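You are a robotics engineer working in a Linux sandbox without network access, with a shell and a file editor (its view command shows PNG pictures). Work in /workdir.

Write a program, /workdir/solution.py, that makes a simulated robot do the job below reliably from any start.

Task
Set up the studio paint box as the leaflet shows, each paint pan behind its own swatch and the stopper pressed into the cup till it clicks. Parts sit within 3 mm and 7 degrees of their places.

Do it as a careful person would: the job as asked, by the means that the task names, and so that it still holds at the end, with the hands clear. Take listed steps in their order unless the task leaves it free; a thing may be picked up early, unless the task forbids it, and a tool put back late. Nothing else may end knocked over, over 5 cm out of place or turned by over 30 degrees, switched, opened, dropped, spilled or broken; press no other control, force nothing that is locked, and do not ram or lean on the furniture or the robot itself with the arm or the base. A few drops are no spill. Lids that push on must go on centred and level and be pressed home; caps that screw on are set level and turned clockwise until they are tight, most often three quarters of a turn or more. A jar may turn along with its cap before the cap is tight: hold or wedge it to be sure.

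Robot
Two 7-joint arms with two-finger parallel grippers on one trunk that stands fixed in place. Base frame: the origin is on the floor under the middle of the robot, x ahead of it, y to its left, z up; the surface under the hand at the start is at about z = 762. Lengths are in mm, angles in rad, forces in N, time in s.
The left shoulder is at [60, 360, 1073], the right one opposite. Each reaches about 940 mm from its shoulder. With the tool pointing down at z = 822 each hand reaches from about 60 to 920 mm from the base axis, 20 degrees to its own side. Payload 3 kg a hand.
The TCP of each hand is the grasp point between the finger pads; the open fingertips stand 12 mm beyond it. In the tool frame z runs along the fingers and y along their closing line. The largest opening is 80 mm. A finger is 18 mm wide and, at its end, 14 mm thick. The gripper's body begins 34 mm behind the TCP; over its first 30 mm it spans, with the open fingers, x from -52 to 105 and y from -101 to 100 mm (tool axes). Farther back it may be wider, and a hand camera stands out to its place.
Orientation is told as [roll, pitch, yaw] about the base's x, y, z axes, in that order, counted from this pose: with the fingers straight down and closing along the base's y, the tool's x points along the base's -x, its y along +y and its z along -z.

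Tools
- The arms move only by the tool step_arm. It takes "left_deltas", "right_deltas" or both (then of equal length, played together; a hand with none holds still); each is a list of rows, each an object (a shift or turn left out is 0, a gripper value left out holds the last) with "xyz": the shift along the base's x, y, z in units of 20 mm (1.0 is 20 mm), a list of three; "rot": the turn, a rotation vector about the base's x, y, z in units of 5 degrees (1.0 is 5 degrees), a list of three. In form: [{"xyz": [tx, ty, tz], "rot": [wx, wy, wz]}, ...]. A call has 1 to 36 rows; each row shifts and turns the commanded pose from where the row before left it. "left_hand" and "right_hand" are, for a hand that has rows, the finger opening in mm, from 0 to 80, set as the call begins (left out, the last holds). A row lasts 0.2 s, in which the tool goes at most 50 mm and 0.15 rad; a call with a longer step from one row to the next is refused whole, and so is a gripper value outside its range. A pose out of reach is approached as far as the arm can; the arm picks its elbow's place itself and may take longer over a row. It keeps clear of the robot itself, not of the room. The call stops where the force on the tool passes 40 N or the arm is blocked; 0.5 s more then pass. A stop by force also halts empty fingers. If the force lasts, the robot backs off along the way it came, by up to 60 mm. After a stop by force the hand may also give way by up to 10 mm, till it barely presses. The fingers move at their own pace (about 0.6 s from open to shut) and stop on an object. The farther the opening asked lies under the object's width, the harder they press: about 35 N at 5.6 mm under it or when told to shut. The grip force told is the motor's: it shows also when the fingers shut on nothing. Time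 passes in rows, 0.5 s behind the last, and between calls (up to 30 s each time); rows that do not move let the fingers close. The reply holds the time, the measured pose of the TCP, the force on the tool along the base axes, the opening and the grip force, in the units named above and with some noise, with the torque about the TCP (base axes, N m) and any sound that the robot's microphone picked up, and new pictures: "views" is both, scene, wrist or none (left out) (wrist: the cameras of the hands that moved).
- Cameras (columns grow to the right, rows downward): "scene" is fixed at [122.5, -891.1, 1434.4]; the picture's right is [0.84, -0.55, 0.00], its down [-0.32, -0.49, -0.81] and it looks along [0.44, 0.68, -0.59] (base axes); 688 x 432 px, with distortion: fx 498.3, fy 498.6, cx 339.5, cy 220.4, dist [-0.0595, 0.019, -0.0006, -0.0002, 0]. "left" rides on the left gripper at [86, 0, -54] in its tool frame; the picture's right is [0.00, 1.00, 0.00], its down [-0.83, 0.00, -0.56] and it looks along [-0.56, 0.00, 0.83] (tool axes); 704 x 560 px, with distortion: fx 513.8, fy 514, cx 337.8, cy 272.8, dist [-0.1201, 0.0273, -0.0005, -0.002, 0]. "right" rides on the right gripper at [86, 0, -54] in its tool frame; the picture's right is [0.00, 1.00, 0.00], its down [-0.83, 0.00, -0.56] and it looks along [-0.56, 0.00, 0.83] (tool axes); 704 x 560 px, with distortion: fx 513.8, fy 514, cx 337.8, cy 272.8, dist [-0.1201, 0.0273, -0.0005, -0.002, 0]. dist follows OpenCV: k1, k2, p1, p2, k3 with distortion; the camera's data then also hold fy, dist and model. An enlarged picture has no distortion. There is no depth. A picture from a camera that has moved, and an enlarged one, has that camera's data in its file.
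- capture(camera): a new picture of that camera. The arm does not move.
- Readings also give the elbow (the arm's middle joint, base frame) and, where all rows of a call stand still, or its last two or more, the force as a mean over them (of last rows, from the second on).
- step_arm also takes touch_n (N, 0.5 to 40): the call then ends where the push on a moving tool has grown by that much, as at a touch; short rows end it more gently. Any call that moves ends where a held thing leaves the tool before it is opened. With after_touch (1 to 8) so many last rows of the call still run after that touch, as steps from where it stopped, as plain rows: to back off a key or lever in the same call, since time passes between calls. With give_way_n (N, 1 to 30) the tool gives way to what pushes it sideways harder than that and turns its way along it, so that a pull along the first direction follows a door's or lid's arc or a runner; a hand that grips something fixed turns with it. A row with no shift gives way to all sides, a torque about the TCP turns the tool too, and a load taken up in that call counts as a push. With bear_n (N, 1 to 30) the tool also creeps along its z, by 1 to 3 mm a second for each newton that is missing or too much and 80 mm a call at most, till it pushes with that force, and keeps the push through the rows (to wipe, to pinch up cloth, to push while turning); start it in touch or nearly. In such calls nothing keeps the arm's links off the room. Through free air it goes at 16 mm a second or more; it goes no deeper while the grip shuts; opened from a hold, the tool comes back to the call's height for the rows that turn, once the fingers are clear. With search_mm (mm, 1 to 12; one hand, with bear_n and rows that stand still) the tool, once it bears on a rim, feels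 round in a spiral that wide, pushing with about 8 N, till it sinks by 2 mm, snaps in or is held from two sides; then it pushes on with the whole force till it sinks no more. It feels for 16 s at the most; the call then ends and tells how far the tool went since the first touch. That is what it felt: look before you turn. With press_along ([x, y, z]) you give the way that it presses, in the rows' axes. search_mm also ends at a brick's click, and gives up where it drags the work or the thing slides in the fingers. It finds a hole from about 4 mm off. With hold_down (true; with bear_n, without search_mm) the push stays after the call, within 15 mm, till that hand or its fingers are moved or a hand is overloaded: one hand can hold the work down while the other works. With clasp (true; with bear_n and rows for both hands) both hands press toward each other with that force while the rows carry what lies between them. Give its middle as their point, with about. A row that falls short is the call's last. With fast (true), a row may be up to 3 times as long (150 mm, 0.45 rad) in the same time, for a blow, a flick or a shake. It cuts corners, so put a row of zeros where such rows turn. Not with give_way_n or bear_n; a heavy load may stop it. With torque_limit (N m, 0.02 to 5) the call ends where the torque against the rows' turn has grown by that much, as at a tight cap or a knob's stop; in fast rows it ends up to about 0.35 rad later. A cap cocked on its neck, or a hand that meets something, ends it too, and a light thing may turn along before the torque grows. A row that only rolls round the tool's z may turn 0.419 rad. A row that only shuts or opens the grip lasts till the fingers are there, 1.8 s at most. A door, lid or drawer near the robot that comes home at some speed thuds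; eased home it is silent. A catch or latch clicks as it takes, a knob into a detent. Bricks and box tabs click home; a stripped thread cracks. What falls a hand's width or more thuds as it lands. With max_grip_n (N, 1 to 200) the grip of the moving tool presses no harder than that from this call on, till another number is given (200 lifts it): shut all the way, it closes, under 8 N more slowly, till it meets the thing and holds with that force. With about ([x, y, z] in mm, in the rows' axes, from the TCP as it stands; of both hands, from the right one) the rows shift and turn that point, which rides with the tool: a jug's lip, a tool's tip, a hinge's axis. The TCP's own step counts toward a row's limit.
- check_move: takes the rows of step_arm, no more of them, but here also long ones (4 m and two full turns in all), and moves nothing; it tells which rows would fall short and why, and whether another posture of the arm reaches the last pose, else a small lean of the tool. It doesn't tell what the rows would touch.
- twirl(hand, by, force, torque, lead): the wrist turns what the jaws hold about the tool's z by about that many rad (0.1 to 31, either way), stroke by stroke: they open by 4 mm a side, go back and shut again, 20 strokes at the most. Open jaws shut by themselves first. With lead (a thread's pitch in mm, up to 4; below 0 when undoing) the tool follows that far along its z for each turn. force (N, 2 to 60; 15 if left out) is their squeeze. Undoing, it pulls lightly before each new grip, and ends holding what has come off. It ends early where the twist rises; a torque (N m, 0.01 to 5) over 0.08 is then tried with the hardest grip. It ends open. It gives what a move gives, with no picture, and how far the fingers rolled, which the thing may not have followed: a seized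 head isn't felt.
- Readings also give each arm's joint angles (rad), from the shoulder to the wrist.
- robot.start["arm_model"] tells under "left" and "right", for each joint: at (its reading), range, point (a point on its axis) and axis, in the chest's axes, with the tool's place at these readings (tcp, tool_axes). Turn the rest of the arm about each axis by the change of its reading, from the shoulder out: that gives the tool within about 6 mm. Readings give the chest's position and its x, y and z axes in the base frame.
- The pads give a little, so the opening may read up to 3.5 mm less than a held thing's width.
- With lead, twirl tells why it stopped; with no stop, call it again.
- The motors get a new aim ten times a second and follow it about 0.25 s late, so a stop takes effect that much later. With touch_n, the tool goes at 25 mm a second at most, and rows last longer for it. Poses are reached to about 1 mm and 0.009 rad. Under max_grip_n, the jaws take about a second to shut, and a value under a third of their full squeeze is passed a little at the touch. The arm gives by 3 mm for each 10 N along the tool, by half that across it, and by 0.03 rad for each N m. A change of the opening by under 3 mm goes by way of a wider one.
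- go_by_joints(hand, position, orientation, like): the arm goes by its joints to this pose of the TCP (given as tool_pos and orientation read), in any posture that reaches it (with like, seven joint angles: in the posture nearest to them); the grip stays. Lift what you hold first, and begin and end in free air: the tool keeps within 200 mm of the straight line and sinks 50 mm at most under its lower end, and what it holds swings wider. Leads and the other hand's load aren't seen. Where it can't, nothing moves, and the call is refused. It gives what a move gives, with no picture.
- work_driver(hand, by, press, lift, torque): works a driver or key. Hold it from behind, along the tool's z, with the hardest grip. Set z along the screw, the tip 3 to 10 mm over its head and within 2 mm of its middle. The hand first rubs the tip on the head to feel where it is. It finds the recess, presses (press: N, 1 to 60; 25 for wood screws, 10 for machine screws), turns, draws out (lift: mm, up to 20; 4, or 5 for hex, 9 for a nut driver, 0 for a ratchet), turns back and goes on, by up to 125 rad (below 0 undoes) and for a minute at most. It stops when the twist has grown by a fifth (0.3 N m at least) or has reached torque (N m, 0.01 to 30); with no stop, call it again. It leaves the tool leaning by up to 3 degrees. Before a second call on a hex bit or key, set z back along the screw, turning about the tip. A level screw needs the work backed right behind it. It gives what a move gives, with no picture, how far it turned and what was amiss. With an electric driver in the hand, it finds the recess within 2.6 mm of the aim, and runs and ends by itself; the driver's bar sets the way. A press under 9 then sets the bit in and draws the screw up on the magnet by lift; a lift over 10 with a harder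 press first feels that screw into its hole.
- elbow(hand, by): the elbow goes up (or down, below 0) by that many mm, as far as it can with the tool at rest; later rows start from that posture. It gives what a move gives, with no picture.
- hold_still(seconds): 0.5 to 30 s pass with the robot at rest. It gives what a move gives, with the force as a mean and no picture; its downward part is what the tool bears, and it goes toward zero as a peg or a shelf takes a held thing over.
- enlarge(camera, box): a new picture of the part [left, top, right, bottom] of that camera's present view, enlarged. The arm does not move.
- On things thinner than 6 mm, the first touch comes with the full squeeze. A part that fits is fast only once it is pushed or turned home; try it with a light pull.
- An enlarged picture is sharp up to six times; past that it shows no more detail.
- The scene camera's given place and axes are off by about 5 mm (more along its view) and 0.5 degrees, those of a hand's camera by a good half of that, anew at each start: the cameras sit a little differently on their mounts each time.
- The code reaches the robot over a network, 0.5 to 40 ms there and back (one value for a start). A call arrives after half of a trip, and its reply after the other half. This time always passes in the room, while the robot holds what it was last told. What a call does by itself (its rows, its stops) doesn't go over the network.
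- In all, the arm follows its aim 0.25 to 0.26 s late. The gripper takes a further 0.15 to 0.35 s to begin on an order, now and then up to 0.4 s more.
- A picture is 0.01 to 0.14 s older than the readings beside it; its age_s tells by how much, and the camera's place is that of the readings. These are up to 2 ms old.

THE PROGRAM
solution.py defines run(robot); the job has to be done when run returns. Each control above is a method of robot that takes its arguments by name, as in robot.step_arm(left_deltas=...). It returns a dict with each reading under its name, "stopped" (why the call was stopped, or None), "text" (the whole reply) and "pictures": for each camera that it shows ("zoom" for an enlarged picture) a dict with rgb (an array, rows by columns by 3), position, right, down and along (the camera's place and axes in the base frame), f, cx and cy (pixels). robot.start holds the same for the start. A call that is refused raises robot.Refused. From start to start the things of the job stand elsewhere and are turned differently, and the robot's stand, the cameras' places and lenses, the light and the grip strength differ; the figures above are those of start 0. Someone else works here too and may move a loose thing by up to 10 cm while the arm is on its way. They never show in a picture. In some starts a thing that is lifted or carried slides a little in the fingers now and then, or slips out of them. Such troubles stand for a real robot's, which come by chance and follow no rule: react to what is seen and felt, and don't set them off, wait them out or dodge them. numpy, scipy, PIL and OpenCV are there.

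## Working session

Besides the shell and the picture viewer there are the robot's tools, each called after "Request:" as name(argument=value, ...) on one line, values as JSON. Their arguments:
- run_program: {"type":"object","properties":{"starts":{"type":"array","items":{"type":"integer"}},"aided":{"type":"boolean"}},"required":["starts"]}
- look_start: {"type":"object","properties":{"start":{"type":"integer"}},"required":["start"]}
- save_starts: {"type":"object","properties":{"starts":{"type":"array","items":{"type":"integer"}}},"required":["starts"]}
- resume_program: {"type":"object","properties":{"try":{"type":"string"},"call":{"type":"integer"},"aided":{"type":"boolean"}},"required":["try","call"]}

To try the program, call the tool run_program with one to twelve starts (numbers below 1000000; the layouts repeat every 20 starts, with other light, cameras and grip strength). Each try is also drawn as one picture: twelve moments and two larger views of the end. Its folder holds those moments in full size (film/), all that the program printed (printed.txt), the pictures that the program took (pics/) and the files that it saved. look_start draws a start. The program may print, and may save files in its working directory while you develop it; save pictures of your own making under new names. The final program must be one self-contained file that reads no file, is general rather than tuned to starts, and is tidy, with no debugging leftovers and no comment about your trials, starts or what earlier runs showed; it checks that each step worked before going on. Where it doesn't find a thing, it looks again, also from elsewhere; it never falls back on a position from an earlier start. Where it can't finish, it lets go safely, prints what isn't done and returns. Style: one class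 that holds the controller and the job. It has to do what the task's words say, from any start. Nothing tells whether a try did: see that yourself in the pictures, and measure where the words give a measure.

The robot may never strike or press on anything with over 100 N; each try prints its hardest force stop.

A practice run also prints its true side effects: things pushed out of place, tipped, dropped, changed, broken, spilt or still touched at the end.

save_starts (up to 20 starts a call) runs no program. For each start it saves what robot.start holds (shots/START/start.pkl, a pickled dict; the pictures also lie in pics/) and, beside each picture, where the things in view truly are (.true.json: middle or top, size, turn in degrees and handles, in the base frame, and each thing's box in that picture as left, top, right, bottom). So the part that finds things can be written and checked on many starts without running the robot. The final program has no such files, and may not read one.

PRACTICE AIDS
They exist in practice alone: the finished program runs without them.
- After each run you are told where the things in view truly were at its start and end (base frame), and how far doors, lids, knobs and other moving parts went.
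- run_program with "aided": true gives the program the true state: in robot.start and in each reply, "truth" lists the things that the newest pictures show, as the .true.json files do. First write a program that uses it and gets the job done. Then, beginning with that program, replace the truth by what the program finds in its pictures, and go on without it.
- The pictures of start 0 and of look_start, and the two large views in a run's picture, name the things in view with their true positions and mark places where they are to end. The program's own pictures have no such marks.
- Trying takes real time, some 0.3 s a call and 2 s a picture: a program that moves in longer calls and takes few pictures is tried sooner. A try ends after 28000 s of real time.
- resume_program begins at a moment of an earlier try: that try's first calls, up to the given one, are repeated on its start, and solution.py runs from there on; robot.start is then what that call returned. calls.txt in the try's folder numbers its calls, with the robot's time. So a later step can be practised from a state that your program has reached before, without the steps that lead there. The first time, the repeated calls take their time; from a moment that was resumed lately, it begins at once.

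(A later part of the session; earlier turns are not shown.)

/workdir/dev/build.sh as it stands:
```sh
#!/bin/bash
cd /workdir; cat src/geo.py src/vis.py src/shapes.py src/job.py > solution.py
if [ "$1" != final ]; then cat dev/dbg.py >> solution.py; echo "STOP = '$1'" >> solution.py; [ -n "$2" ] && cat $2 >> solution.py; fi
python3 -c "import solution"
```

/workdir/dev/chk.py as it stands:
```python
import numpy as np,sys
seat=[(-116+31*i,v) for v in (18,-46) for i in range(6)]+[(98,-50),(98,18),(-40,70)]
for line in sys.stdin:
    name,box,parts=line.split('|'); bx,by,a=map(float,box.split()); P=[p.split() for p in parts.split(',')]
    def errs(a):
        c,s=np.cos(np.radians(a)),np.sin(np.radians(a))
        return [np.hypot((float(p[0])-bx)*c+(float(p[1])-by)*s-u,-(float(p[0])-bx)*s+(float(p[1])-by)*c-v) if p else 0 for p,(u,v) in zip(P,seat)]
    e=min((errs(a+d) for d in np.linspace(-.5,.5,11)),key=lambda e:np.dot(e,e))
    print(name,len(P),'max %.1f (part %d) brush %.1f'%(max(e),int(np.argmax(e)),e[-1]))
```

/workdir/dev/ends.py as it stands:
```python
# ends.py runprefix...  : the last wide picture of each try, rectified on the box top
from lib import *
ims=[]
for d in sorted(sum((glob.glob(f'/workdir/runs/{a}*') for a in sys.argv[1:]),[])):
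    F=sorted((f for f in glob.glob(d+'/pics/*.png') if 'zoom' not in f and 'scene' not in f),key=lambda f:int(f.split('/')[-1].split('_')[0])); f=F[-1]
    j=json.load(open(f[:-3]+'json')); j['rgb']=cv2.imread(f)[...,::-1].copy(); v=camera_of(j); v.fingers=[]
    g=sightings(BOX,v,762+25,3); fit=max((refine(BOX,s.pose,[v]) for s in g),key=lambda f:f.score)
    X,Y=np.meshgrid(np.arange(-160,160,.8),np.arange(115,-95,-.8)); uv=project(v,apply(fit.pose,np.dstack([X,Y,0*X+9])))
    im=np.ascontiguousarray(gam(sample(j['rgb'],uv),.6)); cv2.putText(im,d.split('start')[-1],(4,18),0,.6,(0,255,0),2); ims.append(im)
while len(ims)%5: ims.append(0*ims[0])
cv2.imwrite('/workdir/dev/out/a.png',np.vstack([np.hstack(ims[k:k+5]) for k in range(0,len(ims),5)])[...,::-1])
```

View /workdir/dev/out/a.png

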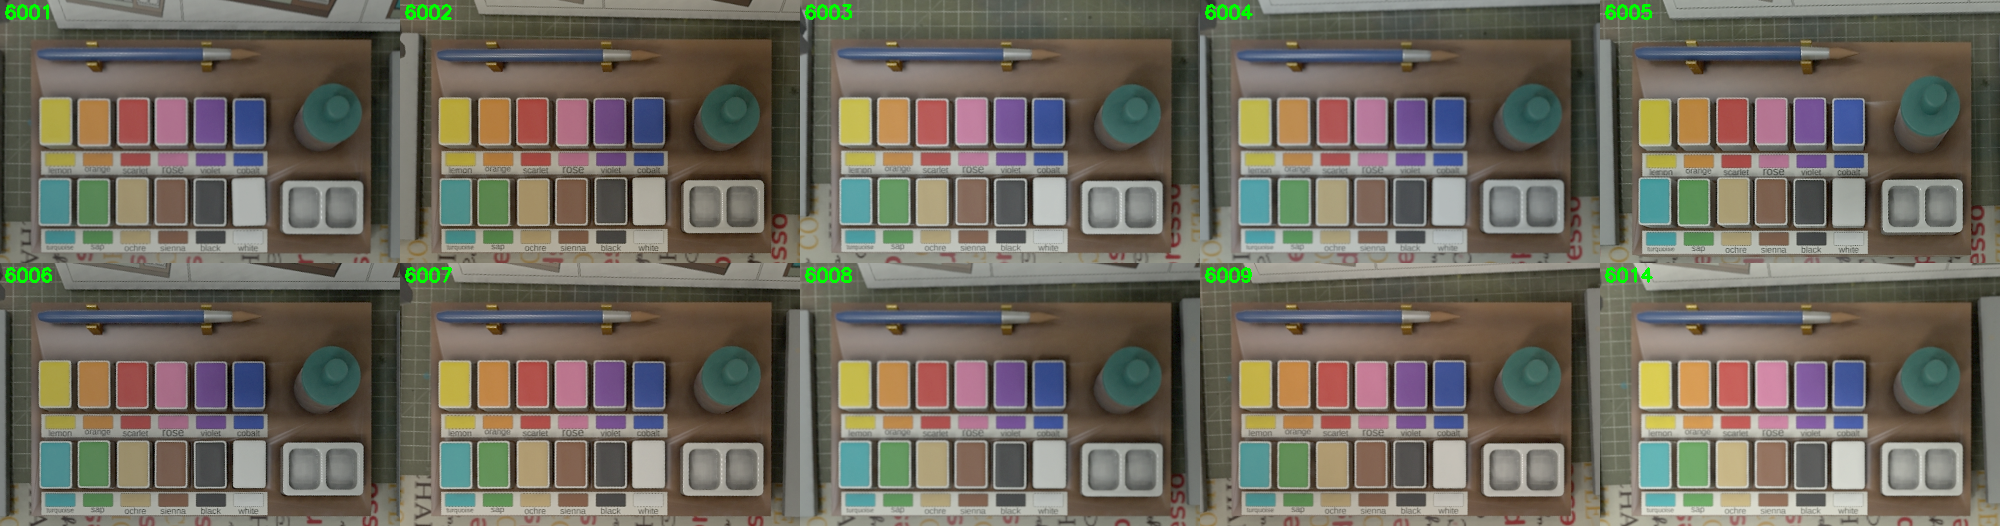

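Request:
run_program(starts=[6000,6010,6011,6012,6013,6015,6016,6017,6018,6019])

```text
start 6000: the program ran to its end; ended at 505 s after 358 calls; force stops 0; side effects: none; picture: runs/021_start6000/film.png
truly, at the start (base frame, mm): studio paint box middle [520.0, -186.0, 781.0], turned -87.0 degrees; yellow paint pan middle [509.0, -446.0, 778.0], turned -87.0 degrees; orange paint pan middle [509.0, 66.0, 778.0], turned -92.0 degrees; red paint pan middle [575.0, 12.0, 778.0], turned -90.0 degrees; pink paint pan middle [509.0, 174.0, 778.0], turned -95.0 degrees; purple paint pan middle [509.0, -554.0, 778.0], turned -95.0 degrees; blue paint pan middle [575.0, 120.0, 778.0], turned -93.0 degrees; teal paint pan middle [510.0, 3.0, 778.0], turned 36.0 degrees; beige paint pan middle [575.0, 66.0, 778.0], turned -86.0 degrees; brown paint pan middle [509.0, -392.0, 778.0], turned -94.0 degrees; black paint pan middle [491.0, 126.0, 778.0], turned 102.0 degrees; white paint pan middle [575.0, 174.0, 778.0], turned -89.0 degrees; mixing dish middle [682.0, -549.0, 776.0], turned -125.0 degrees; water cup middle [602.0, -483.0, 789.0], turned -90.0 degrees; studio paintbrush middle [635.0, 90.0, 782.0], turned 180.0 degrees; cup stopper middle [602.0, -551.0, 782.0], turned -90.0 degrees
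truly, at the end (base frame, mm): studio paint box middle [520.0, -186.0, 781.0], turned -87.0 degrees; yellow paint pan middle [532.0, -69.0, 786.0], turned -88.0 degrees; orange paint pan middle [534.0, -100.0, 786.0], turned -87.0 degrees; red paint pan middle [536.0, -131.0, 786.0], turned -87.0 degrees; pink paint pan middle [537.0, -162.0, 786.0], turned -87.0 degrees; purple paint pan middle [539.0, -193.0, 786.0], turned -87.0 degrees; blue paint pan middle [540.0, -224.0, 786.0], turned -87.0 degrees; teal paint pan middle [468.0, -72.0, 785.0], turned 93.0 degrees; green paint pan middle [469.0, -103.0, 785.0], turned -87.0 degrees; beige paint pan middle [471.0, -134.0, 785.0], turned -87.0 degrees; brown paint pan middle [473.0, -165.0, 785.0], turned -87.0 degrees; black paint pan middle [474.0, -196.0, 785.0], turned 93.0 degrees; white paint pan middle [476.0, -227.0, 785.0], turned -87.0 degrees; mixing dish middle [476.0, -286.0, 785.0], turned -87.0 degrees; water cup middle [543.0, -282.0, 797.0], turned -72.0 degrees; studio paintbrush middle [587.0, -143.0, 799.0], turned -176.0 degrees
truly, parts that move: watercolour set lid turns from 0 (shut) to 184 (open) degrees: -0 at the start, -0 to -0 on the way, -0 at the end
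The paint box is set up.

start 6010: the program ran to its end; ended at 587 s after 409 calls; force stops 0; side effects: none; picture: runs/021_start6010/film.png
truly, at the start (base frame, mm): studio paint box middle [708.0, -236.0, 781.0], turned -94.0 degrees; yellow paint pan middle [659.0, -496.0, 778.0], turned -87.0 degrees; orange paint pan middle [659.0, 16.0, 778.0], turned -92.0 degrees; red paint pan middle [741.0, -41.0, 778.0], turned -79.0 degrees; pink paint pan middle [659.0, 124.0, 778.0], turned -95.0 degrees; purple paint pan middle [659.0, -604.0, 778.0], turned -95.0 degrees; blue paint pan middle [725.0, 70.0, 778.0], turned -93.0 degrees; teal paint pan middle [670.0, -52.0, 778.0], turned 25.0 degrees; green paint pan middle [659.0, -550.0, 778.0], turned -91.0 degrees; beige paint pan middle [725.0, 16.0, 778.0], turned -86.0 degrees; brown paint pan middle [659.0, -442.0, 778.0], turned -94.0 degrees; black paint pan middle [659.0, 70.0, 778.0], turned -88.0 degrees; white paint pan middle [725.0, 124.0, 778.0], turned -89.0 degrees; mixing dish middle [740.0, -439.0, 779.0], turned -43.0 degrees; water cup middle [752.0, -533.0, 789.0], turned -90.0 degrees; studio paintbrush middle [785.0, 40.0, 782.0], turned 180.0 degrees
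truly, at the end (base frame, mm): studio paint box middle [708.0, -236.0, 781.0], turned -94.0 degrees; yellow paint pan middle [734.0, -121.0, 787.0], turned -94.0 degrees; orange paint pan middle [732.0, -152.0, 787.0], turned -94.0 degrees; red paint pan middle [729.0, -183.0, 787.0], turned -94.0 degrees; pink paint pan middle [728.0, -213.0, 787.0], turned -94.0 degrees; purple paint pan middle [726.0, -245.0, 787.0], turned -94.0 degrees; blue paint pan middle [723.0, -275.0, 787.0], turned -94.0 degrees; teal paint pan middle [670.0, -116.0, 787.0], turned -94.0 degrees; green paint pan middle [667.0, -147.0, 787.0], turned -94.0 degrees; beige paint pan middle [666.0, -178.0, 787.0], turned -94.0 degrees; brown paint pan middle [663.0, -210.0, 787.0], turned -94.0 degrees; black paint pan middle [662.0, -240.0, 787.0], turned -94.0 degrees; white paint pan middle [659.0, -272.0, 787.0], turned -94.0 degrees; mixing dish middle [651.0, -330.0, 787.0], turned 86.0 degrees; water cup middle [719.0, -334.0, 797.0], turned -80.0 degrees; studio paintbrush middle [781.0, -201.0, 798.0], turned 176.0 degrees
The paint box is set up.

start 6011: the program ran to its end; ended at 490 s after 355 calls; force stops 0; side effects: none; picture: runs/021_start6011/film.png
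truly, at the start (base frame, mm): studio paint box middle [628.0, -241.0, 781.0], turned -84.0 degrees; yellow paint pan middle [609.0, -496.0, 778.0], turned -87.0 degrees; orange paint pan middle [609.0, 16.0, 778.0], turned -92.0 degrees; red paint pan middle [675.0, -38.0, 778.0], turned -90.0 degrees; pink paint pan middle [609.0, 124.0, 778.0], turned -95.0 degrees; purple paint pan middle [609.0, -604.0, 778.0], turned -95.0 degrees; blue paint pan middle [675.0, 70.0, 778.0], turned -93.0 degrees; teal paint pan middle [609.0, -38.0, 778.0], turned -85.0 degrees; green paint pan middle [609.0, -550.0, 778.0], turned -91.0 degrees; beige paint pan middle [675.0, 16.0, 778.0], turned -86.0 degrees; brown paint pan middle [617.0, -427.0, 778.0], turned 93.0 degrees; black paint pan middle [609.0, 70.0, 778.0], turned -88.0 degrees; white paint pan middle [675.0, 124.0, 778.0], turned -89.0 degrees; mixing dish middle [702.0, -455.0, 779.0], turned -90.0 degrees; water cup middle [711.0, -536.0, 789.0], turned 139.0 degrees; studio paintbrush middle [735.0, 40.0, 782.0], turned 180.0 degrees
truly, at the end (base frame, mm): studio paint box middle [628.0, -241.0, 781.0], turned -84.0 degrees; yellow paint pan middle [635.0, -124.0, 786.0], turned -84.0 degrees; orange paint pan middle [638.0, -155.0, 786.0], turned -84.0 degrees; red paint pan middle [641.0, -186.0, 786.0], turned -84.0 degrees; pink paint pan middle [643.0, -216.0, 786.0], turned -84.0 degrees; purple paint pan middle [647.0, -248.0, 786.0], turned -84.0 degrees; blue paint pan middle [650.0, -278.0, 786.0], turned -84.0 degrees; teal paint pan middle [571.0, -130.0, 785.0], turned -84.0 degrees; beige paint pan middle [577.0, -192.0, 785.0], turned -85.0 degrees; brown paint pan middle [580.0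, -223.0, 785.0], turned 95.0 degrees; black paint pan middle [583.0, -254.0, 785.0], turned -85.0 degrees; white paint pan middle [586.0, -284.0, 785.0], turned -85.0 degrees; mixing dish middle [588.0, -344.0, 785.0], turned -85.0 degrees; water cup middle [656.0, -337.0, 797.0], turned 160.0 degrees; studio paintbrush middle [693.0, -194.0, 799.0], turned -174.0 degrees; cup stopper middle [655.0, -337.0, 821.0], turned -70.0 degrees
The paint box is set up.

start 6012: the program ran to its end; ended at 578 s after 429 calls; force stops 0; side effects: none; picture: runs/021_start6012/film.png
truly, at the start (base frame, mm): studio paint box middle [589.0, -251.0, 781.0], turned -88.0 degrees; yellow paint pan middle [579.0, -498.0, 778.0], turned 93.0 degrees; orange paint pan middle [559.0, 16.0, 778.0], turned -92.0 degrees; red paint pan middle [625.0, -38.0, 778.0], turned -90.0 degrees; pink paint pan middle [559.0, 124.0, 778.0], turned -95.0 degrees; purple paint pan middle [559.0, -604.0, 778.0], turned -95.0 degrees; blue paint pan middle [625.0, 70.0, 778.0], turned -93.0 degrees; teal paint pan middle [559.0, -38.0, 778.0], turned -85.0 degrees; green paint pan middle [559.0, -550.0, 778.0], turned -91.0 degrees; beige paint pan middle [625.0, 16.0, 778.0], turned -86.0 degrees; brown paint pan middle [559.0, -442.0, 778.0], turned -94.0 degrees; black paint pan middle [559.0, 70.0, 778.0], turned -88.0 degrees; white paint pan middle [625.0, 124.0, 778.0], turned -89.0 degrees; mixing dish middle [668.0, -454.0, 779.0], turned 81.0 degrees; water cup middle [652.0, -533.0, 789.0], turned -90.0 degrees; studio paintbrush middle [685.0, 40.0, 782.0], turned 180.0 degrees
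truly, at the end (base frame, mm): studio paint box middle [589.0, -251.0, 781.0], turned -88.0 degrees; yellow paint pan middle [603.0, -134.0, 786.0], turned 92.0 degrees; orange paint pan middle [604.0, -165.0, 786.0], turned -88.0 degrees; red paint pan middle [606.0, -197.0, 786.0], turned -88.0 degrees; pink paint pan middle [606.0, -227.0, 786.0], turned -88.0 degrees; purple paint pan middle [608.0, -258.0, 786.0], turned -88.0 degrees; blue paint pan middle [608.0, -289.0, 786.0], turned -88.0 degrees; teal paint pan middle [539.0, -136.0, 785.0], turned -88.0 degrees; green paint pan middle [541.0, -167.0, 785.0], turned -89.0 degrees; beige paint pan middle [542.0, -198.0, 785.0], turned -88.0 degrees; brown paint pan middle [542.0, -229.0, 785.0], turned -88.0 degrees; black paint pan middle [543.0, -260.0, 785.0], turned -89.0 degrees; white paint pan middle [545.0, -291.0, 785.0], turned -88.0 degrees; mixing dish middle [541.0, -351.0, 785.0], turned 92.0 degrees; water cup middle [610.0, -349.0, 797.0], turned -73.0 degrees; studio paintbrush middle [658.0, -209.0, 799.0], turned -178.0 degrees
Trying again: the teal pan is not where it was
Trying again: the stopper slipped out of the fingers
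The paint box is set up.

start 6013: the program ran to its end; ended at 581 s after 424 calls; force stops 0; side effects: none; picture: runs/021_start6013/film.png
truly, at the start (base frame, mm): studio paint box middle [667.0, -290.0, 781.0], turned -90.0 degrees; yellow paint pan middle [609.0, -546.0, 778.0], turned -87.0 degrees; orange paint pan middle [609.0, -34.0, 778.0], turned -92.0 degrees; red paint pan middle [675.0, -88.0, 778.0], turned -90.0 degrees; pink paint pan middle [609.0, 74.0, 778.0], turned -95.0 degrees; purple paint pan middle [609.0, -654.0, 778.0], turned -95.0 degrees; blue paint pan middle [675.0, 20.0, 778.0], turned -93.0 degrees; teal paint pan middle [596.0, -82.0, 778.0], turned 63.0 degrees; green paint pan middle [609.0, -600.0, 778.0], turned -91.0 degrees; beige paint pan middle [675.0, -34.0, 778.0], turned -86.0 degrees; brown paint pan middle [608.0, -483.0, 778.0], turned 5.0 degrees; black paint pan middle [609.0, 20.0, 778.0], turned -88.0 degrees; white paint pan middle [675.0, 74.0, 778.0], turned -89.0 degrees; mixing dish middle [702.0, -505.0, 779.0], turned -90.0 degrees; water cup middle [702.0, -583.0, 789.0], turned -90.0 degrees; studio paintbrush middle [735.0, -10.0, 782.0], turned 180.0 degrees
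truly, at the end (base frame, mm): studio paint box middle [667.0, -290.0, 781.0], turned -90.0 degrees; yellow paint pan middle [686.0, -174.0, 787.0], turned -90.0 degrees; orange paint pan middle [685.0, -205.0, 787.0], turned -90.0 degrees; red paint pan middle [686.0, -236.0, 787.0], turned -90.0 degrees; pink paint pan middle [685.0, -267.0, 787.0], turned -91.0 degrees; purple paint pan middle [686.0, -298.0, 787.0], turned -90.0 degrees; blue paint pan middle [686.0, -329.0, 787.0], turned -90.0 degrees; teal paint pan middle [622.0, -174.0, 787.0], turned 90.0 degrees; green paint pan middle [622.0, -205.0, 787.0], turned -91.0 degrees; beige paint pan middle [622.0, -235.0, 787.0], turned -90.0 degrees; brown paint pan middle [621.0, -267.0, 787.0], turned 90.0 degrees; black paint pan middle [621.0, -297.0, 787.0], turned -90.0 degrees; white paint pan middle [622.0, -328.0, 787.0], turned -90.0 degrees; mixing dish middle [618.0, -387.0, 787.0], turned -90.0 degrees; water cup middle [685.0, -389.0, 797.0], turned -75.0 degrees; studio paintbrush middle [738.0, -251.0, 798.0], turned 0.0 degrees
Trying again: the brush does not go into its seat
The paint box is set up.

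start 6015: the program ran to its end; ended at 536 s after 397 calls; force stops 0; side effects: none; picture: runs/021_start6015/film.png
truly, at the start (base frame, mm): studio paint box middle [561.0, -183.0, 781.0], turned -92.0 degrees; yellow paint pan middle [509.0, -446.0, 778.0], turned -87.0 degrees; orange paint pan middle [509.0, 66.0, 778.0], turned -92.0 degrees; red paint pan middle [575.0, 12.0, 778.0], turned -90.0 degrees; pink paint pan middle [509.0, 174.0, 778.0], turned -95.0 degrees; purple paint pan middle [509.0, -554.0, 778.0], turned -95.0 degrees; blue paint pan middle [575.0, 120.0, 778.0], turned -93.0 degrees; teal paint pan middle [509.0, 12.0, 778.0], turned -85.0 degrees; green paint pan middle [509.0, -500.0, 778.0], turned -91.0 degrees; beige paint pan middle [575.0, 66.0, 778.0], turned -86.0 degrees; brown paint pan middle [509.0, -392.0, 778.0], turned -94.0 degrees; black paint pan middle [509.0, 120.0, 778.0], turned -88.0 degrees; white paint pan middle [584.0, 190.0, 778.0], turned 42.0 degrees; mixing dish middle [588.0, -402.0, 779.0], turned -1.0 degrees; water cup middle [602.0, -483.0, 789.0], turned -90.0 degrees; studio paintbrush middle [635.0, 90.0, 782.0], turned 180.0 degrees
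truly, at the end (base frame, mm): studio paint box middle [561.0, -183.0, 781.0], turned -92.0 degrees; yellow paint pan middle [583.0, -68.0, 787.0], turned -92.0 degrees; orange paint pan middle [582.0, -98.0, 787.0], turned -92.0 degrees; red paint pan middle [581.0, -130.0, 787.0], turned -92.0 degrees; purple paint pan middle [578.0, -192.0, 787.0], turned -92.0 degrees; blue paint pan middle [578.0, -223.0, 787.0], turned -92.0 degrees; teal paint pan middle [518.0, -66.0, 787.0], turned -92.0 degrees; green paint pan middle [518.0, -97.0, 787.0], turned -92.0 degrees; beige paint pan middle [516.0, -127.0, 787.0], turned -92.0 degrees; brown paint pan middle [515.0, -158.0, 787.0], turned -92.0 degrees; black paint pan middle [515.0, -189.0, 787.0], turned -92.0 degrees; white paint pan middle [513.0, -221.0, 787.0], turned 89.0 degrees; mixing dish middle [508.0, -280.0, 787.0], turned 88.0 degrees; water cup middle [576.0, -282.0, 797.0], turned -62.0 degrees; studio paintbrush middle [633.0, -146.0, 798.0], turned 178.0 degrees; cup stopper middle [576.0, -282.0, 822.0], turned -62.0 degrees
Trying again: the black pan is not where it was
The paint box is set up.

start 6016: the program ran to its end; ended at 628 s after 425 calls; force stops 0; side effects: none; picture: runs/021_start6016/film.png
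truly, at the start (base frame, mm): studio paint box middle [560.0, -146.0, 781.0], turned -89.0 degrees; yellow paint pan middle [509.0, -396.0, 778.0], turned -87.0 degrees; orange paint pan middle [509.0, 116.0, 778.0], turned -92.0 degrees; red paint pan middle [575.0, 62.0, 778.0], turned -90.0 degrees; pink paint pan middle [509.0, 224.0, 778.0], turned -95.0 degrees; purple paint pan middle [509.0, -504.0, 778.0], turned -95.0 degrees; blue paint pan middle [568.0, 164.0, 778.0], turned 175.0 degrees; teal paint pan middle [509.0, 62.0, 778.0], turned -85.0 degrees; green paint pan middle [509.0, -450.0, 778.0], turned -91.0 degrees; beige paint pan middle [575.0, 116.0, 778.0], turned -86.0 degrees; brown paint pan middle [509.0, -342.0, 778.0], turned -94.0 degrees; black paint pan middle [509.0, 170.0, 778.0], turned -88.0 degrees; white paint pan middle [577.0, 238.0, 778.0], turned -176.0 degrees; mixing dish middle [602.0, -355.0, 779.0], turned -90.0 degrees; water cup middle [602.0, -433.0, 789.0], turned -90.0 degrees; studio paintbrush middle [635.0, 140.0, 782.0], turned 180.0 degrees
truly, at the end (base frame, mm): studio paint box middle [560.0, -146.0, 781.0], turned -89.0 degrees; yellow paint pan middle [575.0, -30.0, 787.0], turned -88.0 degrees; orange paint pan middle [577.0, -61.0, 787.0], turned -89.0 degrees; red paint pan middle [577.0, -91.0, 787.0], turned -89.0 degrees; pink paint pan middle [577.0, -122.0, 787.0], turned -89.0 degrees; purple paint pan middle [579.0, -154.0, 787.0], turned -89.0 degrees; blue paint pan middle [579.0, -185.0, 787.0], turned 91.0 degrees; teal paint pan middle [511.0, -31.0, 787.0], turned -88.0 degrees; green paint pan middle [513.0, -61.0, 787.0], turned -89.0 degrees; beige paint pan middle [513.0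, -93.0, 787.0], turned -89.0 degrees; brown paint pan middle [514.0, -124.0, 787.0], turned -89.0 degrees; black paint pan middle [515.0, -155.0, 787.0], turned -89.0 degrees; white paint pan middle [515.0, -186.0, 787.0], turned 91.0 degrees; mixing dish middle [512.0, -245.0, 787.0], turned -89.0 degrees; water cup middle [581.0, -243.0, 797.0], turned -58.0 degrees; studio paintbrush middle [630.0, -103.0, 798.0], turned -179.0 degrees
Trying again: the stopper slipped out of the fingers
The paint box is set up.

start 6017: the program ran to its end; ended at 541 s after 383 calls; force stops 0; side effects: none; picture: runs/021_start6017/film.png
truly, at the start (base frame, mm): studio paint box middle [627.0, -197.0, 781.0], turned -91.0 degrees; yellow paint pan middle [609.0, -446.0, 778.0], turned -87.0 degrees; orange paint pan middle [609.0, 84.0, 778.0], turned -92.0 degrees; red paint pan middle [674.0, 30.0, 778.0], turned -90.0 degrees; pink paint pan middle [609.0, 192.0, 778.0], turned -95.0 degrees; purple paint pan middle [626.0, -564.0, 778.0], turned -130.0 degrees; blue paint pan middle [675.0, 138.0, 778.0], turned -93.0 degrees; teal paint pan middle [608.0, 30.0, 778.0], turned -85.0 degrees; green paint pan middle [609.0, -500.0, 778.0], turned -91.0 degrees; beige paint pan middle [675.0, 84.0, 778.0], turned -86.0 degrees; brown paint pan middle [609.0, -392.0, 778.0], turned -94.0 degrees; black paint pan middle [609.0, 138.0, 778.0], turned -88.0 degrees; white paint pan middle [675.0, 192.0, 778.0], turned -89.0 degrees; mixing dish middle [719.0, -431.0, 779.0], turned -3.0 degrees; water cup middle [720.0, -495.0, 789.0], turned 1.0 degrees; studio paintbrush middle [735.0, 108.0, 782.0], turned 180.0 degrees
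truly, at the end (base frame, mm): studio paint box middle [627.0, -197.0, 781.0], turned -91.0 degrees; yellow paint pan middle [646.0, -81.0, 786.0], turned -91.0 degrees; orange paint pan middle [646.0, -112.0, 786.0], turned -91.0 degrees; red paint pan middle [645.0, -143.0, 786.0], turned -91.0 degrees; pink paint pan middle [645.0, -175.0, 786.0], turned -91.0 degrees; purple paint pan middle [645.0, -206.0, 786.0], turned -91.0 degrees; blue paint pan middle [644.0, -236.0, 786.0], turned -91.0 degrees; teal paint pan middle [583.0, -80.0, 785.0], turned -91.0 degrees; green paint pan middle [582.0, -111.0, 785.0], turned -91.0 degrees; beige paint pan middle [582.0, -143.0, 785.0], turned -91.0 degrees; brown paint pan middle [581.0, -174.0, 785.0], turned -91.0 degrees; black paint pan middle [581.0, -204.0, 785.0], turned -91.0 degrees; white paint pan middle [581.0, -236.0, 785.0], turned -91.0 degrees; mixing dish middle [576.0, -295.0, 785.0], turned 89.0 degrees; water cup middle [643.0, -296.0, 796.0], turned 15.0 degrees; studio paintbrush middle [698.0, -158.0, 799.0], turned 179.0 degrees
The paint box is set up.

start 6018: the program ran to its end; ended at 545 s after 399 calls; force stops 0; side effects: none; picture: runs/021_start6018/film.png
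truly, at the start (base frame, mm): studio paint box middle [638.0, -185.0, 781.0], turned -88.0 degrees; yellow paint pan middle [609.0, -446.0, 778.0], turned -87.0 degrees; orange paint pan middle [609.0, 66.0, 778.0], turned -92.0 degrees; red paint pan middle [675.0, 12.0, 778.0], turned -90.0 degrees; pink paint pan middle [609.0, 174.0, 778.0], turned -95.0 degrees; purple paint pan middle [609.0, -554.0, 778.0], turned -95.0 degrees; blue paint pan middle [675.0, 120.0, 778.0], turned -93.0 degrees; teal paint pan middle [609.0, 12.0, 778.0], turned -85.0 degrees; green paint pan middle [599.0, -506.0, 778.0], turned 180.0 degrees; beige paint pan middle [675.0, 66.0, 778.0], turned -86.0 degrees; brown paint pan middle [609.0, -392.0, 778.0], turned -94.0 degrees; black paint pan middle [609.0, 120.0, 778.0], turned -88.0 degrees; white paint pan middle [675.0, 174.0, 778.0], turned -89.0 degrees; mixing dish middle [700.0, -383.0, 779.0], turned -145.0 degrees; water cup middle [702.0, -483.0, 789.0], turned -90.0 degrees; studio paintbrush middle [735.0, 90.0, 782.0], turned -180.0 degrees
truly, at the end (base frame, mm): studio paint box middle [638.0, -185.0, 781.0], turned -88.0 degrees; yellow paint pan middle [652.0, -68.0, 786.0], turned -87.0 degrees; orange paint pan middle [652.0, -98.0, 786.0], turned -88.0 degrees; red paint pan middle [654.0, -130.0, 786.0], turned -88.0 degrees; pink paint pan middle [656.0, -160.0, 786.0], turned -88.0 degrees; purple paint pan middle [657.0, -191.0, 786.0], turned -88.0 degrees; blue paint pan middle [657.0, -222.0, 786.0], turned -88.0 degrees; teal paint pan middle [588.0, -70.0, 785.0], turned -88.0 degrees; green paint pan middle [589.0, -102.0, 785.0], turned -88.0 degrees; beige paint pan middle [591.0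, -132.0, 785.0], turned -88.0 degrees; brown paint pan middle [592.0, -164.0, 785.0], turned -88.0 degrees; black paint pan middle [593.0, -195.0, 785.0], turned -88.0 degrees; white paint pan middle [594.0, -226.0, 785.0], turned -88.0 degrees; mixing dish middle [593.0, -284.0, 785.0], turned -88.0 degrees; water cup middle [661.0, -282.0, 797.0], turned -73.0 degrees; studio paintbrush middle [707.0, -142.0, 799.0], turned -177.0 degrees
Trying again: the green pan is not between the fingers
The paint box is set up.

start 6019: the program ran to its end; ended at 633 s after 420 calls; force stops 0; side effects: none; picture: runs/021_start6019/film.png
truly, at the start (base frame, mm): studio paint box middle [648.0, -135.0, 781.0], turned -91.0 degrees; yellow paint pan middle [609.0, -396.0, 778.0], turned -87.0 degrees; orange paint pan middle [609.0, 116.0, 778.0], turned -92.0 degrees; red paint pan middle [675.0, 62.0, 778.0], turned -90.0 degrees; pink paint pan middle [609.0, 224.0, 778.0], turned -95.0 degrees; purple paint pan middle [609.0, -504.0, 778.0], turned -95.0 degrees; blue paint pan middle [675.0, 170.0, 778.0], turned -93.0 degrees; teal paint pan middle [609.0, 62.0, 778.0], turned -85.0 degrees; green paint pan middle [609.0, -450.0, 778.0], turned -91.0 degrees; beige paint pan middle [687.0, 122.0, 778.0], turned -165.0 degrees; brown paint pan middle [609.0, -342.0, 778.0], turned -94.0 degrees; black paint pan middle [609.0, 170.0, 778.0], turned -88.0 degrees; white paint pan middle [675.0, 224.0, 778.0], turned -89.0 degrees; mixing dish middle [704.0, -338.0, 779.0], turned -144.0 degrees; water cup middle [702.0, -433.0, 789.0], turned -90.0 degrees; studio paintbrush middle [735.0, 140.0, 782.0], turned 180.0 degrees
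truly, at the end (base frame, mm): studio paint box middle [648.0, -135.0, 782.0], turned -91.0 degrees; yellow paint pan middle [668.0, -20.0, 788.0], turned -91.0 degrees; orange paint pan middle [668.0, -51.0, 788.0], turned -91.0 degrees; red paint pan middle [667.0, -82.0, 787.0], turned -91.0 degrees; pink paint pan middle [667.0, -113.0, 787.0], turned -91.0 degrees; purple paint pan middle [666.0, -143.0, 787.0], turned -91.0 degrees; blue paint pan middle [666.0, -174.0, 787.0], turned -91.0 degrees; teal paint pan middle [605.0, -19.0, 786.0], turned -91.0 degrees; green paint pan middle [604.0, -49.0, 786.0], turned -91.0 degrees; beige paint pan middle [604.0, -80.0, 786.0], turned 89.0 degrees; brown paint pan middle [603.0, -111.0, 786.0], turned -91.0 degrees; black paint pan middle [602.0, -143.0, 786.0], turned -91.0 degrees; white paint pan middle [602.0, -173.0, 785.0], turned -91.0 degrees; mixing dish middle [596.0, -232.0, 785.0], turned -91.0 degrees; water cup middle [664.0, -234.0, 797.0], turned -85.0 degrees; studio paintbrush middle [719.0, -97.0, 800.0], turned 178.0 degrees
Trying again: the brown pan slipped out of the fingers
Trying again: the cup slipped out of the fingers
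Trying again: the cup slipped out of the fingers
The paint box is set up.
```

```bash
cd /workdir/dev; python ends.py 021; python chk.py <<'E'
6000|520 -186 -87|532 -69,534 -100,536 -131,537 -162,539 -193,540 -224,468 -72,469 -103,471 -134,473 -165,474 -196,476 -227,476 -286,543 -282,587 -143
6010|708 -236 -94|734 -121,732 -152,729 -183,728 -213,726 -245,723 -275,670 -116,667 -147,666 -178,663 -210,662 -240,659 -272,651 -330,719 -334,781 -201
6011|628 -241 -84|635 -124,638 -155,641 -186,643 -216,647 -248,650 -278,571 -130,,577 -192,580 -223,583 -254,586 -284,588 -344,656 -337,693 -194
6012|589 -251 -88|603 -134,604 -165,606 -197,606 -227,608 -258,608 -289,539 -136,541 -167,542 -198,542 -229,543 -260,545 -291,541 -351,610 -349,658 -209
6013|667 -290 -90|686 -174,685 -205,686 -236,685 -267,686 -298,686 -329,622 -174,622 -205,622 -235,621 -267,621 -297,622 -328,618 -387,685 -389,738 -251
6015|561 -183 -92|583 -68,582 -98,581 -130,,578 -192,578 -223,518 -66,518 -97,516 -127,515 -158,515 -189,513 -221,508 -280,576 -282,633 -146
6016|560 -146 -89|575 -30,577 -61,577 -91,577 -122,579 -154,579 -185,511 -31,513 -61,513 -93,514 -124,515 -155,515 -186,512 -245,581 -243,630 -103
6017|627 -197 -91|646 -81,646 -112,645 -143,645 -175,645 -206,644 -236,583 -80,582 -111,582 -143,581 -174,581 -204,581 -236,576 -295,643 -296,698 -158
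6018|638 -185 -88|652 -68,652 -98,654 -130,656 -160,657 -191,657 -222,588 -70,589 -102,591 -132,592 -164,593 -195,594 -226,593 -284,661 -282,707 -142
6019|648 -135 -91|668 -20,668 -51,667 -82,667 -113,666 -143,666 -174,605 -19,604 -49,604 -80,603 -111,602 -143,602 -173,596 -232,664 -234,719 -97
E
cd ..; cmp solution.py runs/021_start6019/solution.py && cmp solution.py runs/020_start6014/solution.py && echo same; cat runs/021_start6013/printed.txt; ls runs/021_start6013/pics | tail -42 | grep png | tr '\n' ' '
```

```text
6000 15 max 1.1 (part 12) brush 1.0
6010 15 max 1.4 (part 7) brush 0.4
6011 15 max 0.9 (part 4) brush 0.7
6012 15 max 1.1 (part 12) brush 0.2
6013 15 max 1.7 (part 12) brush 1.0
6015 15 max 1.0 (part 6) brush 1.0
6016 15 max 1.7 (part 14) brush 1.7
6017 15 max 1.1 (part 13) brush 0.5
6018 15 max 1.6 (part 3) brush 0.7
6019 15 max 1.1 (part 6) brush 0.6
same
Trying again: the brush does not go into its seat
The paint box is set up.
434_right.png 436_right.png 444_right.png 447_zoom.png 453_zoom.png 455_right.png 456_zoom.png 457_zoom.png 458_zoom.png 459_zoom.png 460_zoom.png 461_zoom.png 462_zoom.png 463_zoom.png 464_zoom.png 465_zoom.png 466_zoom.png 467_zoom.png 468_zoom.png 469_zoom.png 470_zoom.png 
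```

View /workdir/dev/out/a.png

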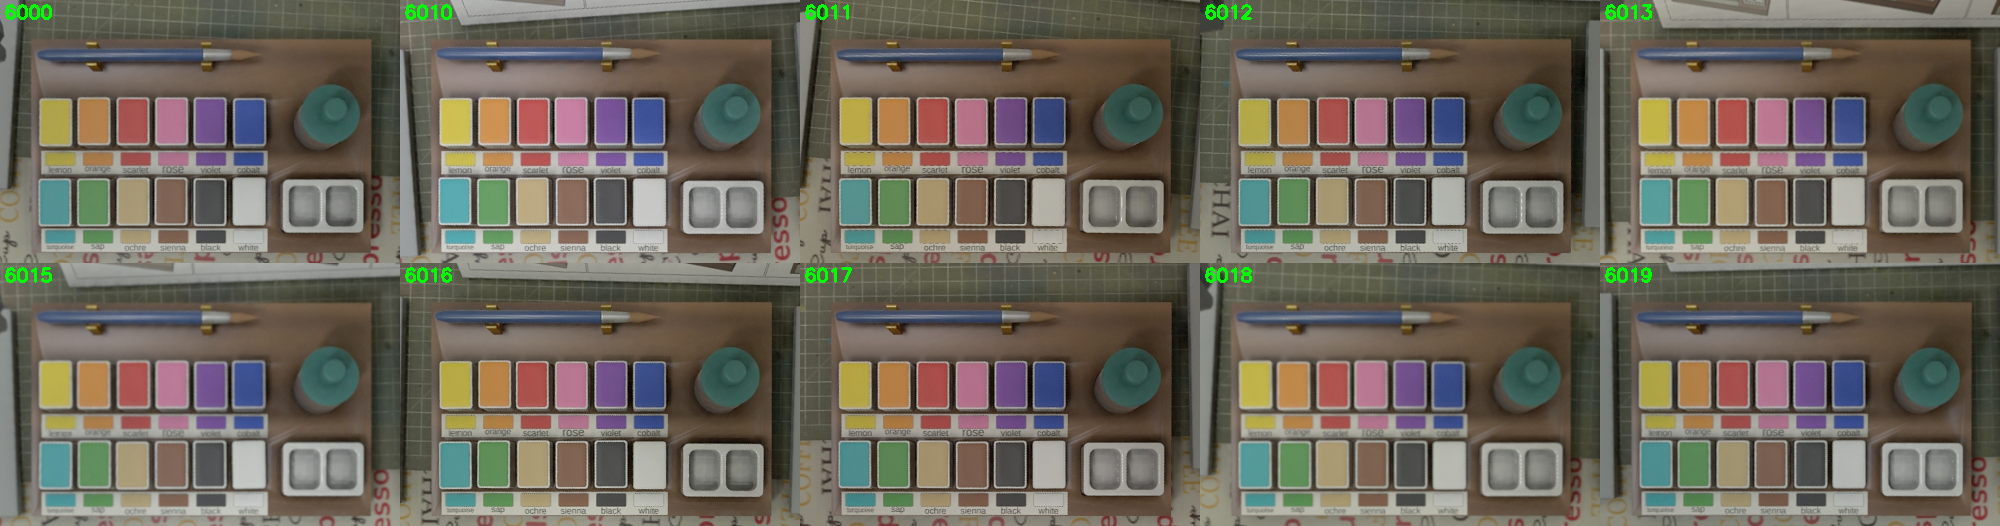

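```bash
cd /workdir/runs/021_start6013; ls pics | grep png | tail -40 | head -22 | tr '\n' ' '; python - <<'E'
import cv2,glob,numpy as np
F=sorted(glob.glob('pics/*.png'),key=lambda f:int(f.split('/')[1].split('_')[0]))
F=[f for f in F if 375<int(f.split('/')[1].split('_')[0])<455][-16:]
ims=[]
for f in F:
    im=cv2.resize(cv2.imread(f)[::-1,::-1],(500,400)); im=(255*(im/255)**.7).astype(np.uint8); cv2.putText(im,f[5:],(5,20),0,.6,(0,255,0),2); ims.append(im)
while len(ims)%4: ims.append(ims[0]*0)
cv2.imwrite('/workdir/dev/out/a.png',np.vstack([np.hstack(ims[k:k+4]) for k in range(0,len(ims),4)]))
E
```

```text
342_zoom.png 348_right.png 351_zoom.png 361_zoom.png 363_zoom.png 372_right.png 375_zoom.png 383_zoom.png 385_zoom.png 392_right.png 395_zoom.png 400_right.png 403_zoom.png 408_right.png 411_zoom.png 426_right.png 427_zoom.png 429_right.png 432_right.png 434_right.png 436_right.png 444_right.png 
```

View /workdir/dev/out/a.png

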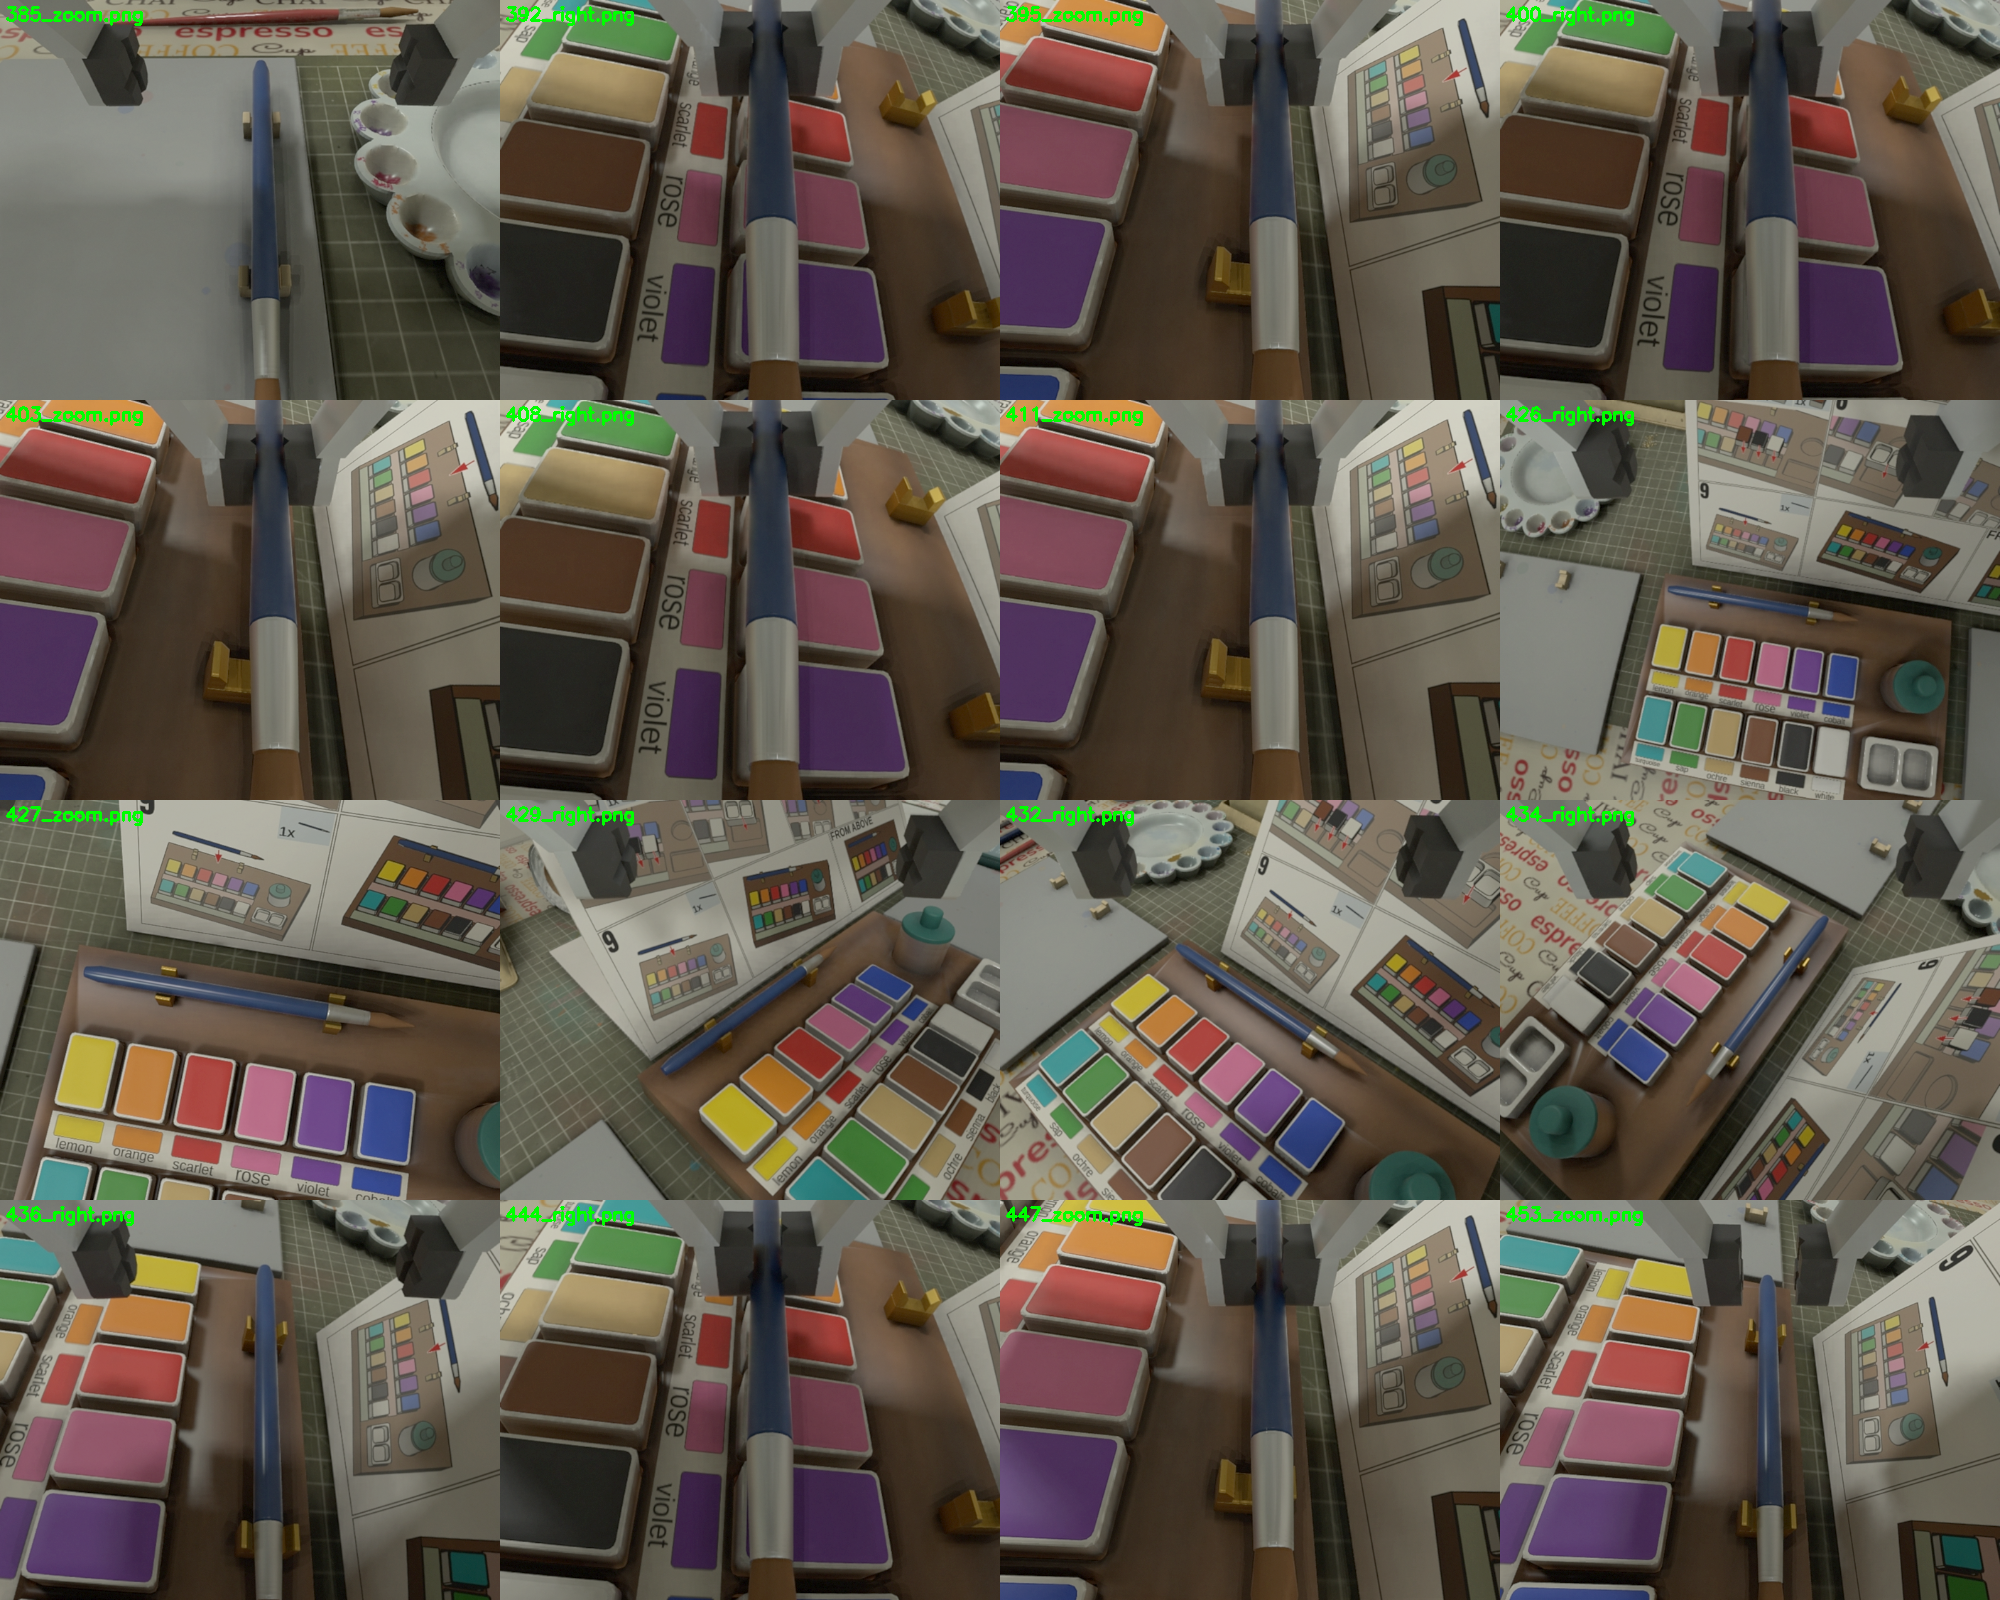

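```bash
cd /workdir; bash dev/build.sh none; rm -f log.txt
```

```text
(no output)
```

Request:
run_program(starts=[6013], aided=true)

```text
start 6013: the program ran to its end; ended at 625 s after 452 calls; force stops 0; side effects: none; picture: runs/022_start6013/film.png
truly, at the start (base frame, mm): studio paint box middle [667.0, -290.0, 781.0], turned -90.0 degrees; yellow paint pan middle [609.0, -546.0, 778.0], turned -87.0 degrees; orange paint pan middle [609.0, -34.0, 778.0], turned -92.0 degrees; red paint pan middle [675.0, -88.0, 778.0], turned -90.0 degrees; pink paint pan middle [609.0, 74.0, 778.0], turned -95.0 degrees; purple paint pan middle [609.0, -654.0, 778.0], turned -95.0 degrees; blue paint pan middle [675.0, 20.0, 778.0], turned -93.0 degrees; teal paint pan middle [596.0, -82.0, 778.0], turned 63.0 degrees; green paint pan middle [609.0, -600.0, 778.0], turned -91.0 degrees; beige paint pan middle [675.0, -34.0, 778.0], turned -86.0 degrees; brown paint pan middle [608.0, -483.0, 778.0], turned 5.0 degrees; black paint pan middle [609.0, 20.0, 778.0], turned -88.0 degrees; white paint pan middle [675.0, 74.0, 778.0], turned -89.0 degrees; mixing dish middle [702.0, -505.0, 779.0], turned -90.0 degrees; water cup middle [702.0, -583.0, 789.0], turned -90.0 degrees; studio paintbrush middle [735.0, -10.0, 782.0], turned 180.0 degrees
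truly, at the end (base frame, mm): studio paint box middle [667.0, -290.0, 781.0], turned -90.0 degrees; yellow paint pan middle [685.0, -174.0, 787.0], turned -90.0 degrees; orange paint pan middle [686.0, -206.0, 787.0], turned -90.0 degrees; red paint pan middle [686.0, -236.0, 787.0], turned -90.0 degrees; pink paint pan middle [686.0, -267.0, 787.0], turned -90.0 degrees; purple paint pan middle [686.0, -298.0, 787.0], turned -90.0 degrees; blue paint pan middle [685.0, -329.0, 787.0], turned -90.0 degrees; teal paint pan middle [622.0, -173.0, 787.0], turned 90.0 degrees; green paint pan middle [622.0, -205.0, 787.0], turned -90.0 degrees; beige paint pan middle [622.0, -236.0, 787.0], turned -90.0 degrees; brown paint pan middle [621.0, -267.0, 787.0], turned 89.0 degrees; black paint pan middle [622.0, -297.0, 787.0], turned -90.0 degrees; white paint pan middle [622.0, -328.0, 787.0], turned -90.0 degrees; mixing dish middle [617.0, -387.0, 787.0], turned -90.0 degrees; water cup middle [685.0, -388.0, 797.0], turned -75.0 degrees; studio paintbrush middle [738.0, -249.0, 798.0], turned 0.0 degrees
The paint box is set up.
```

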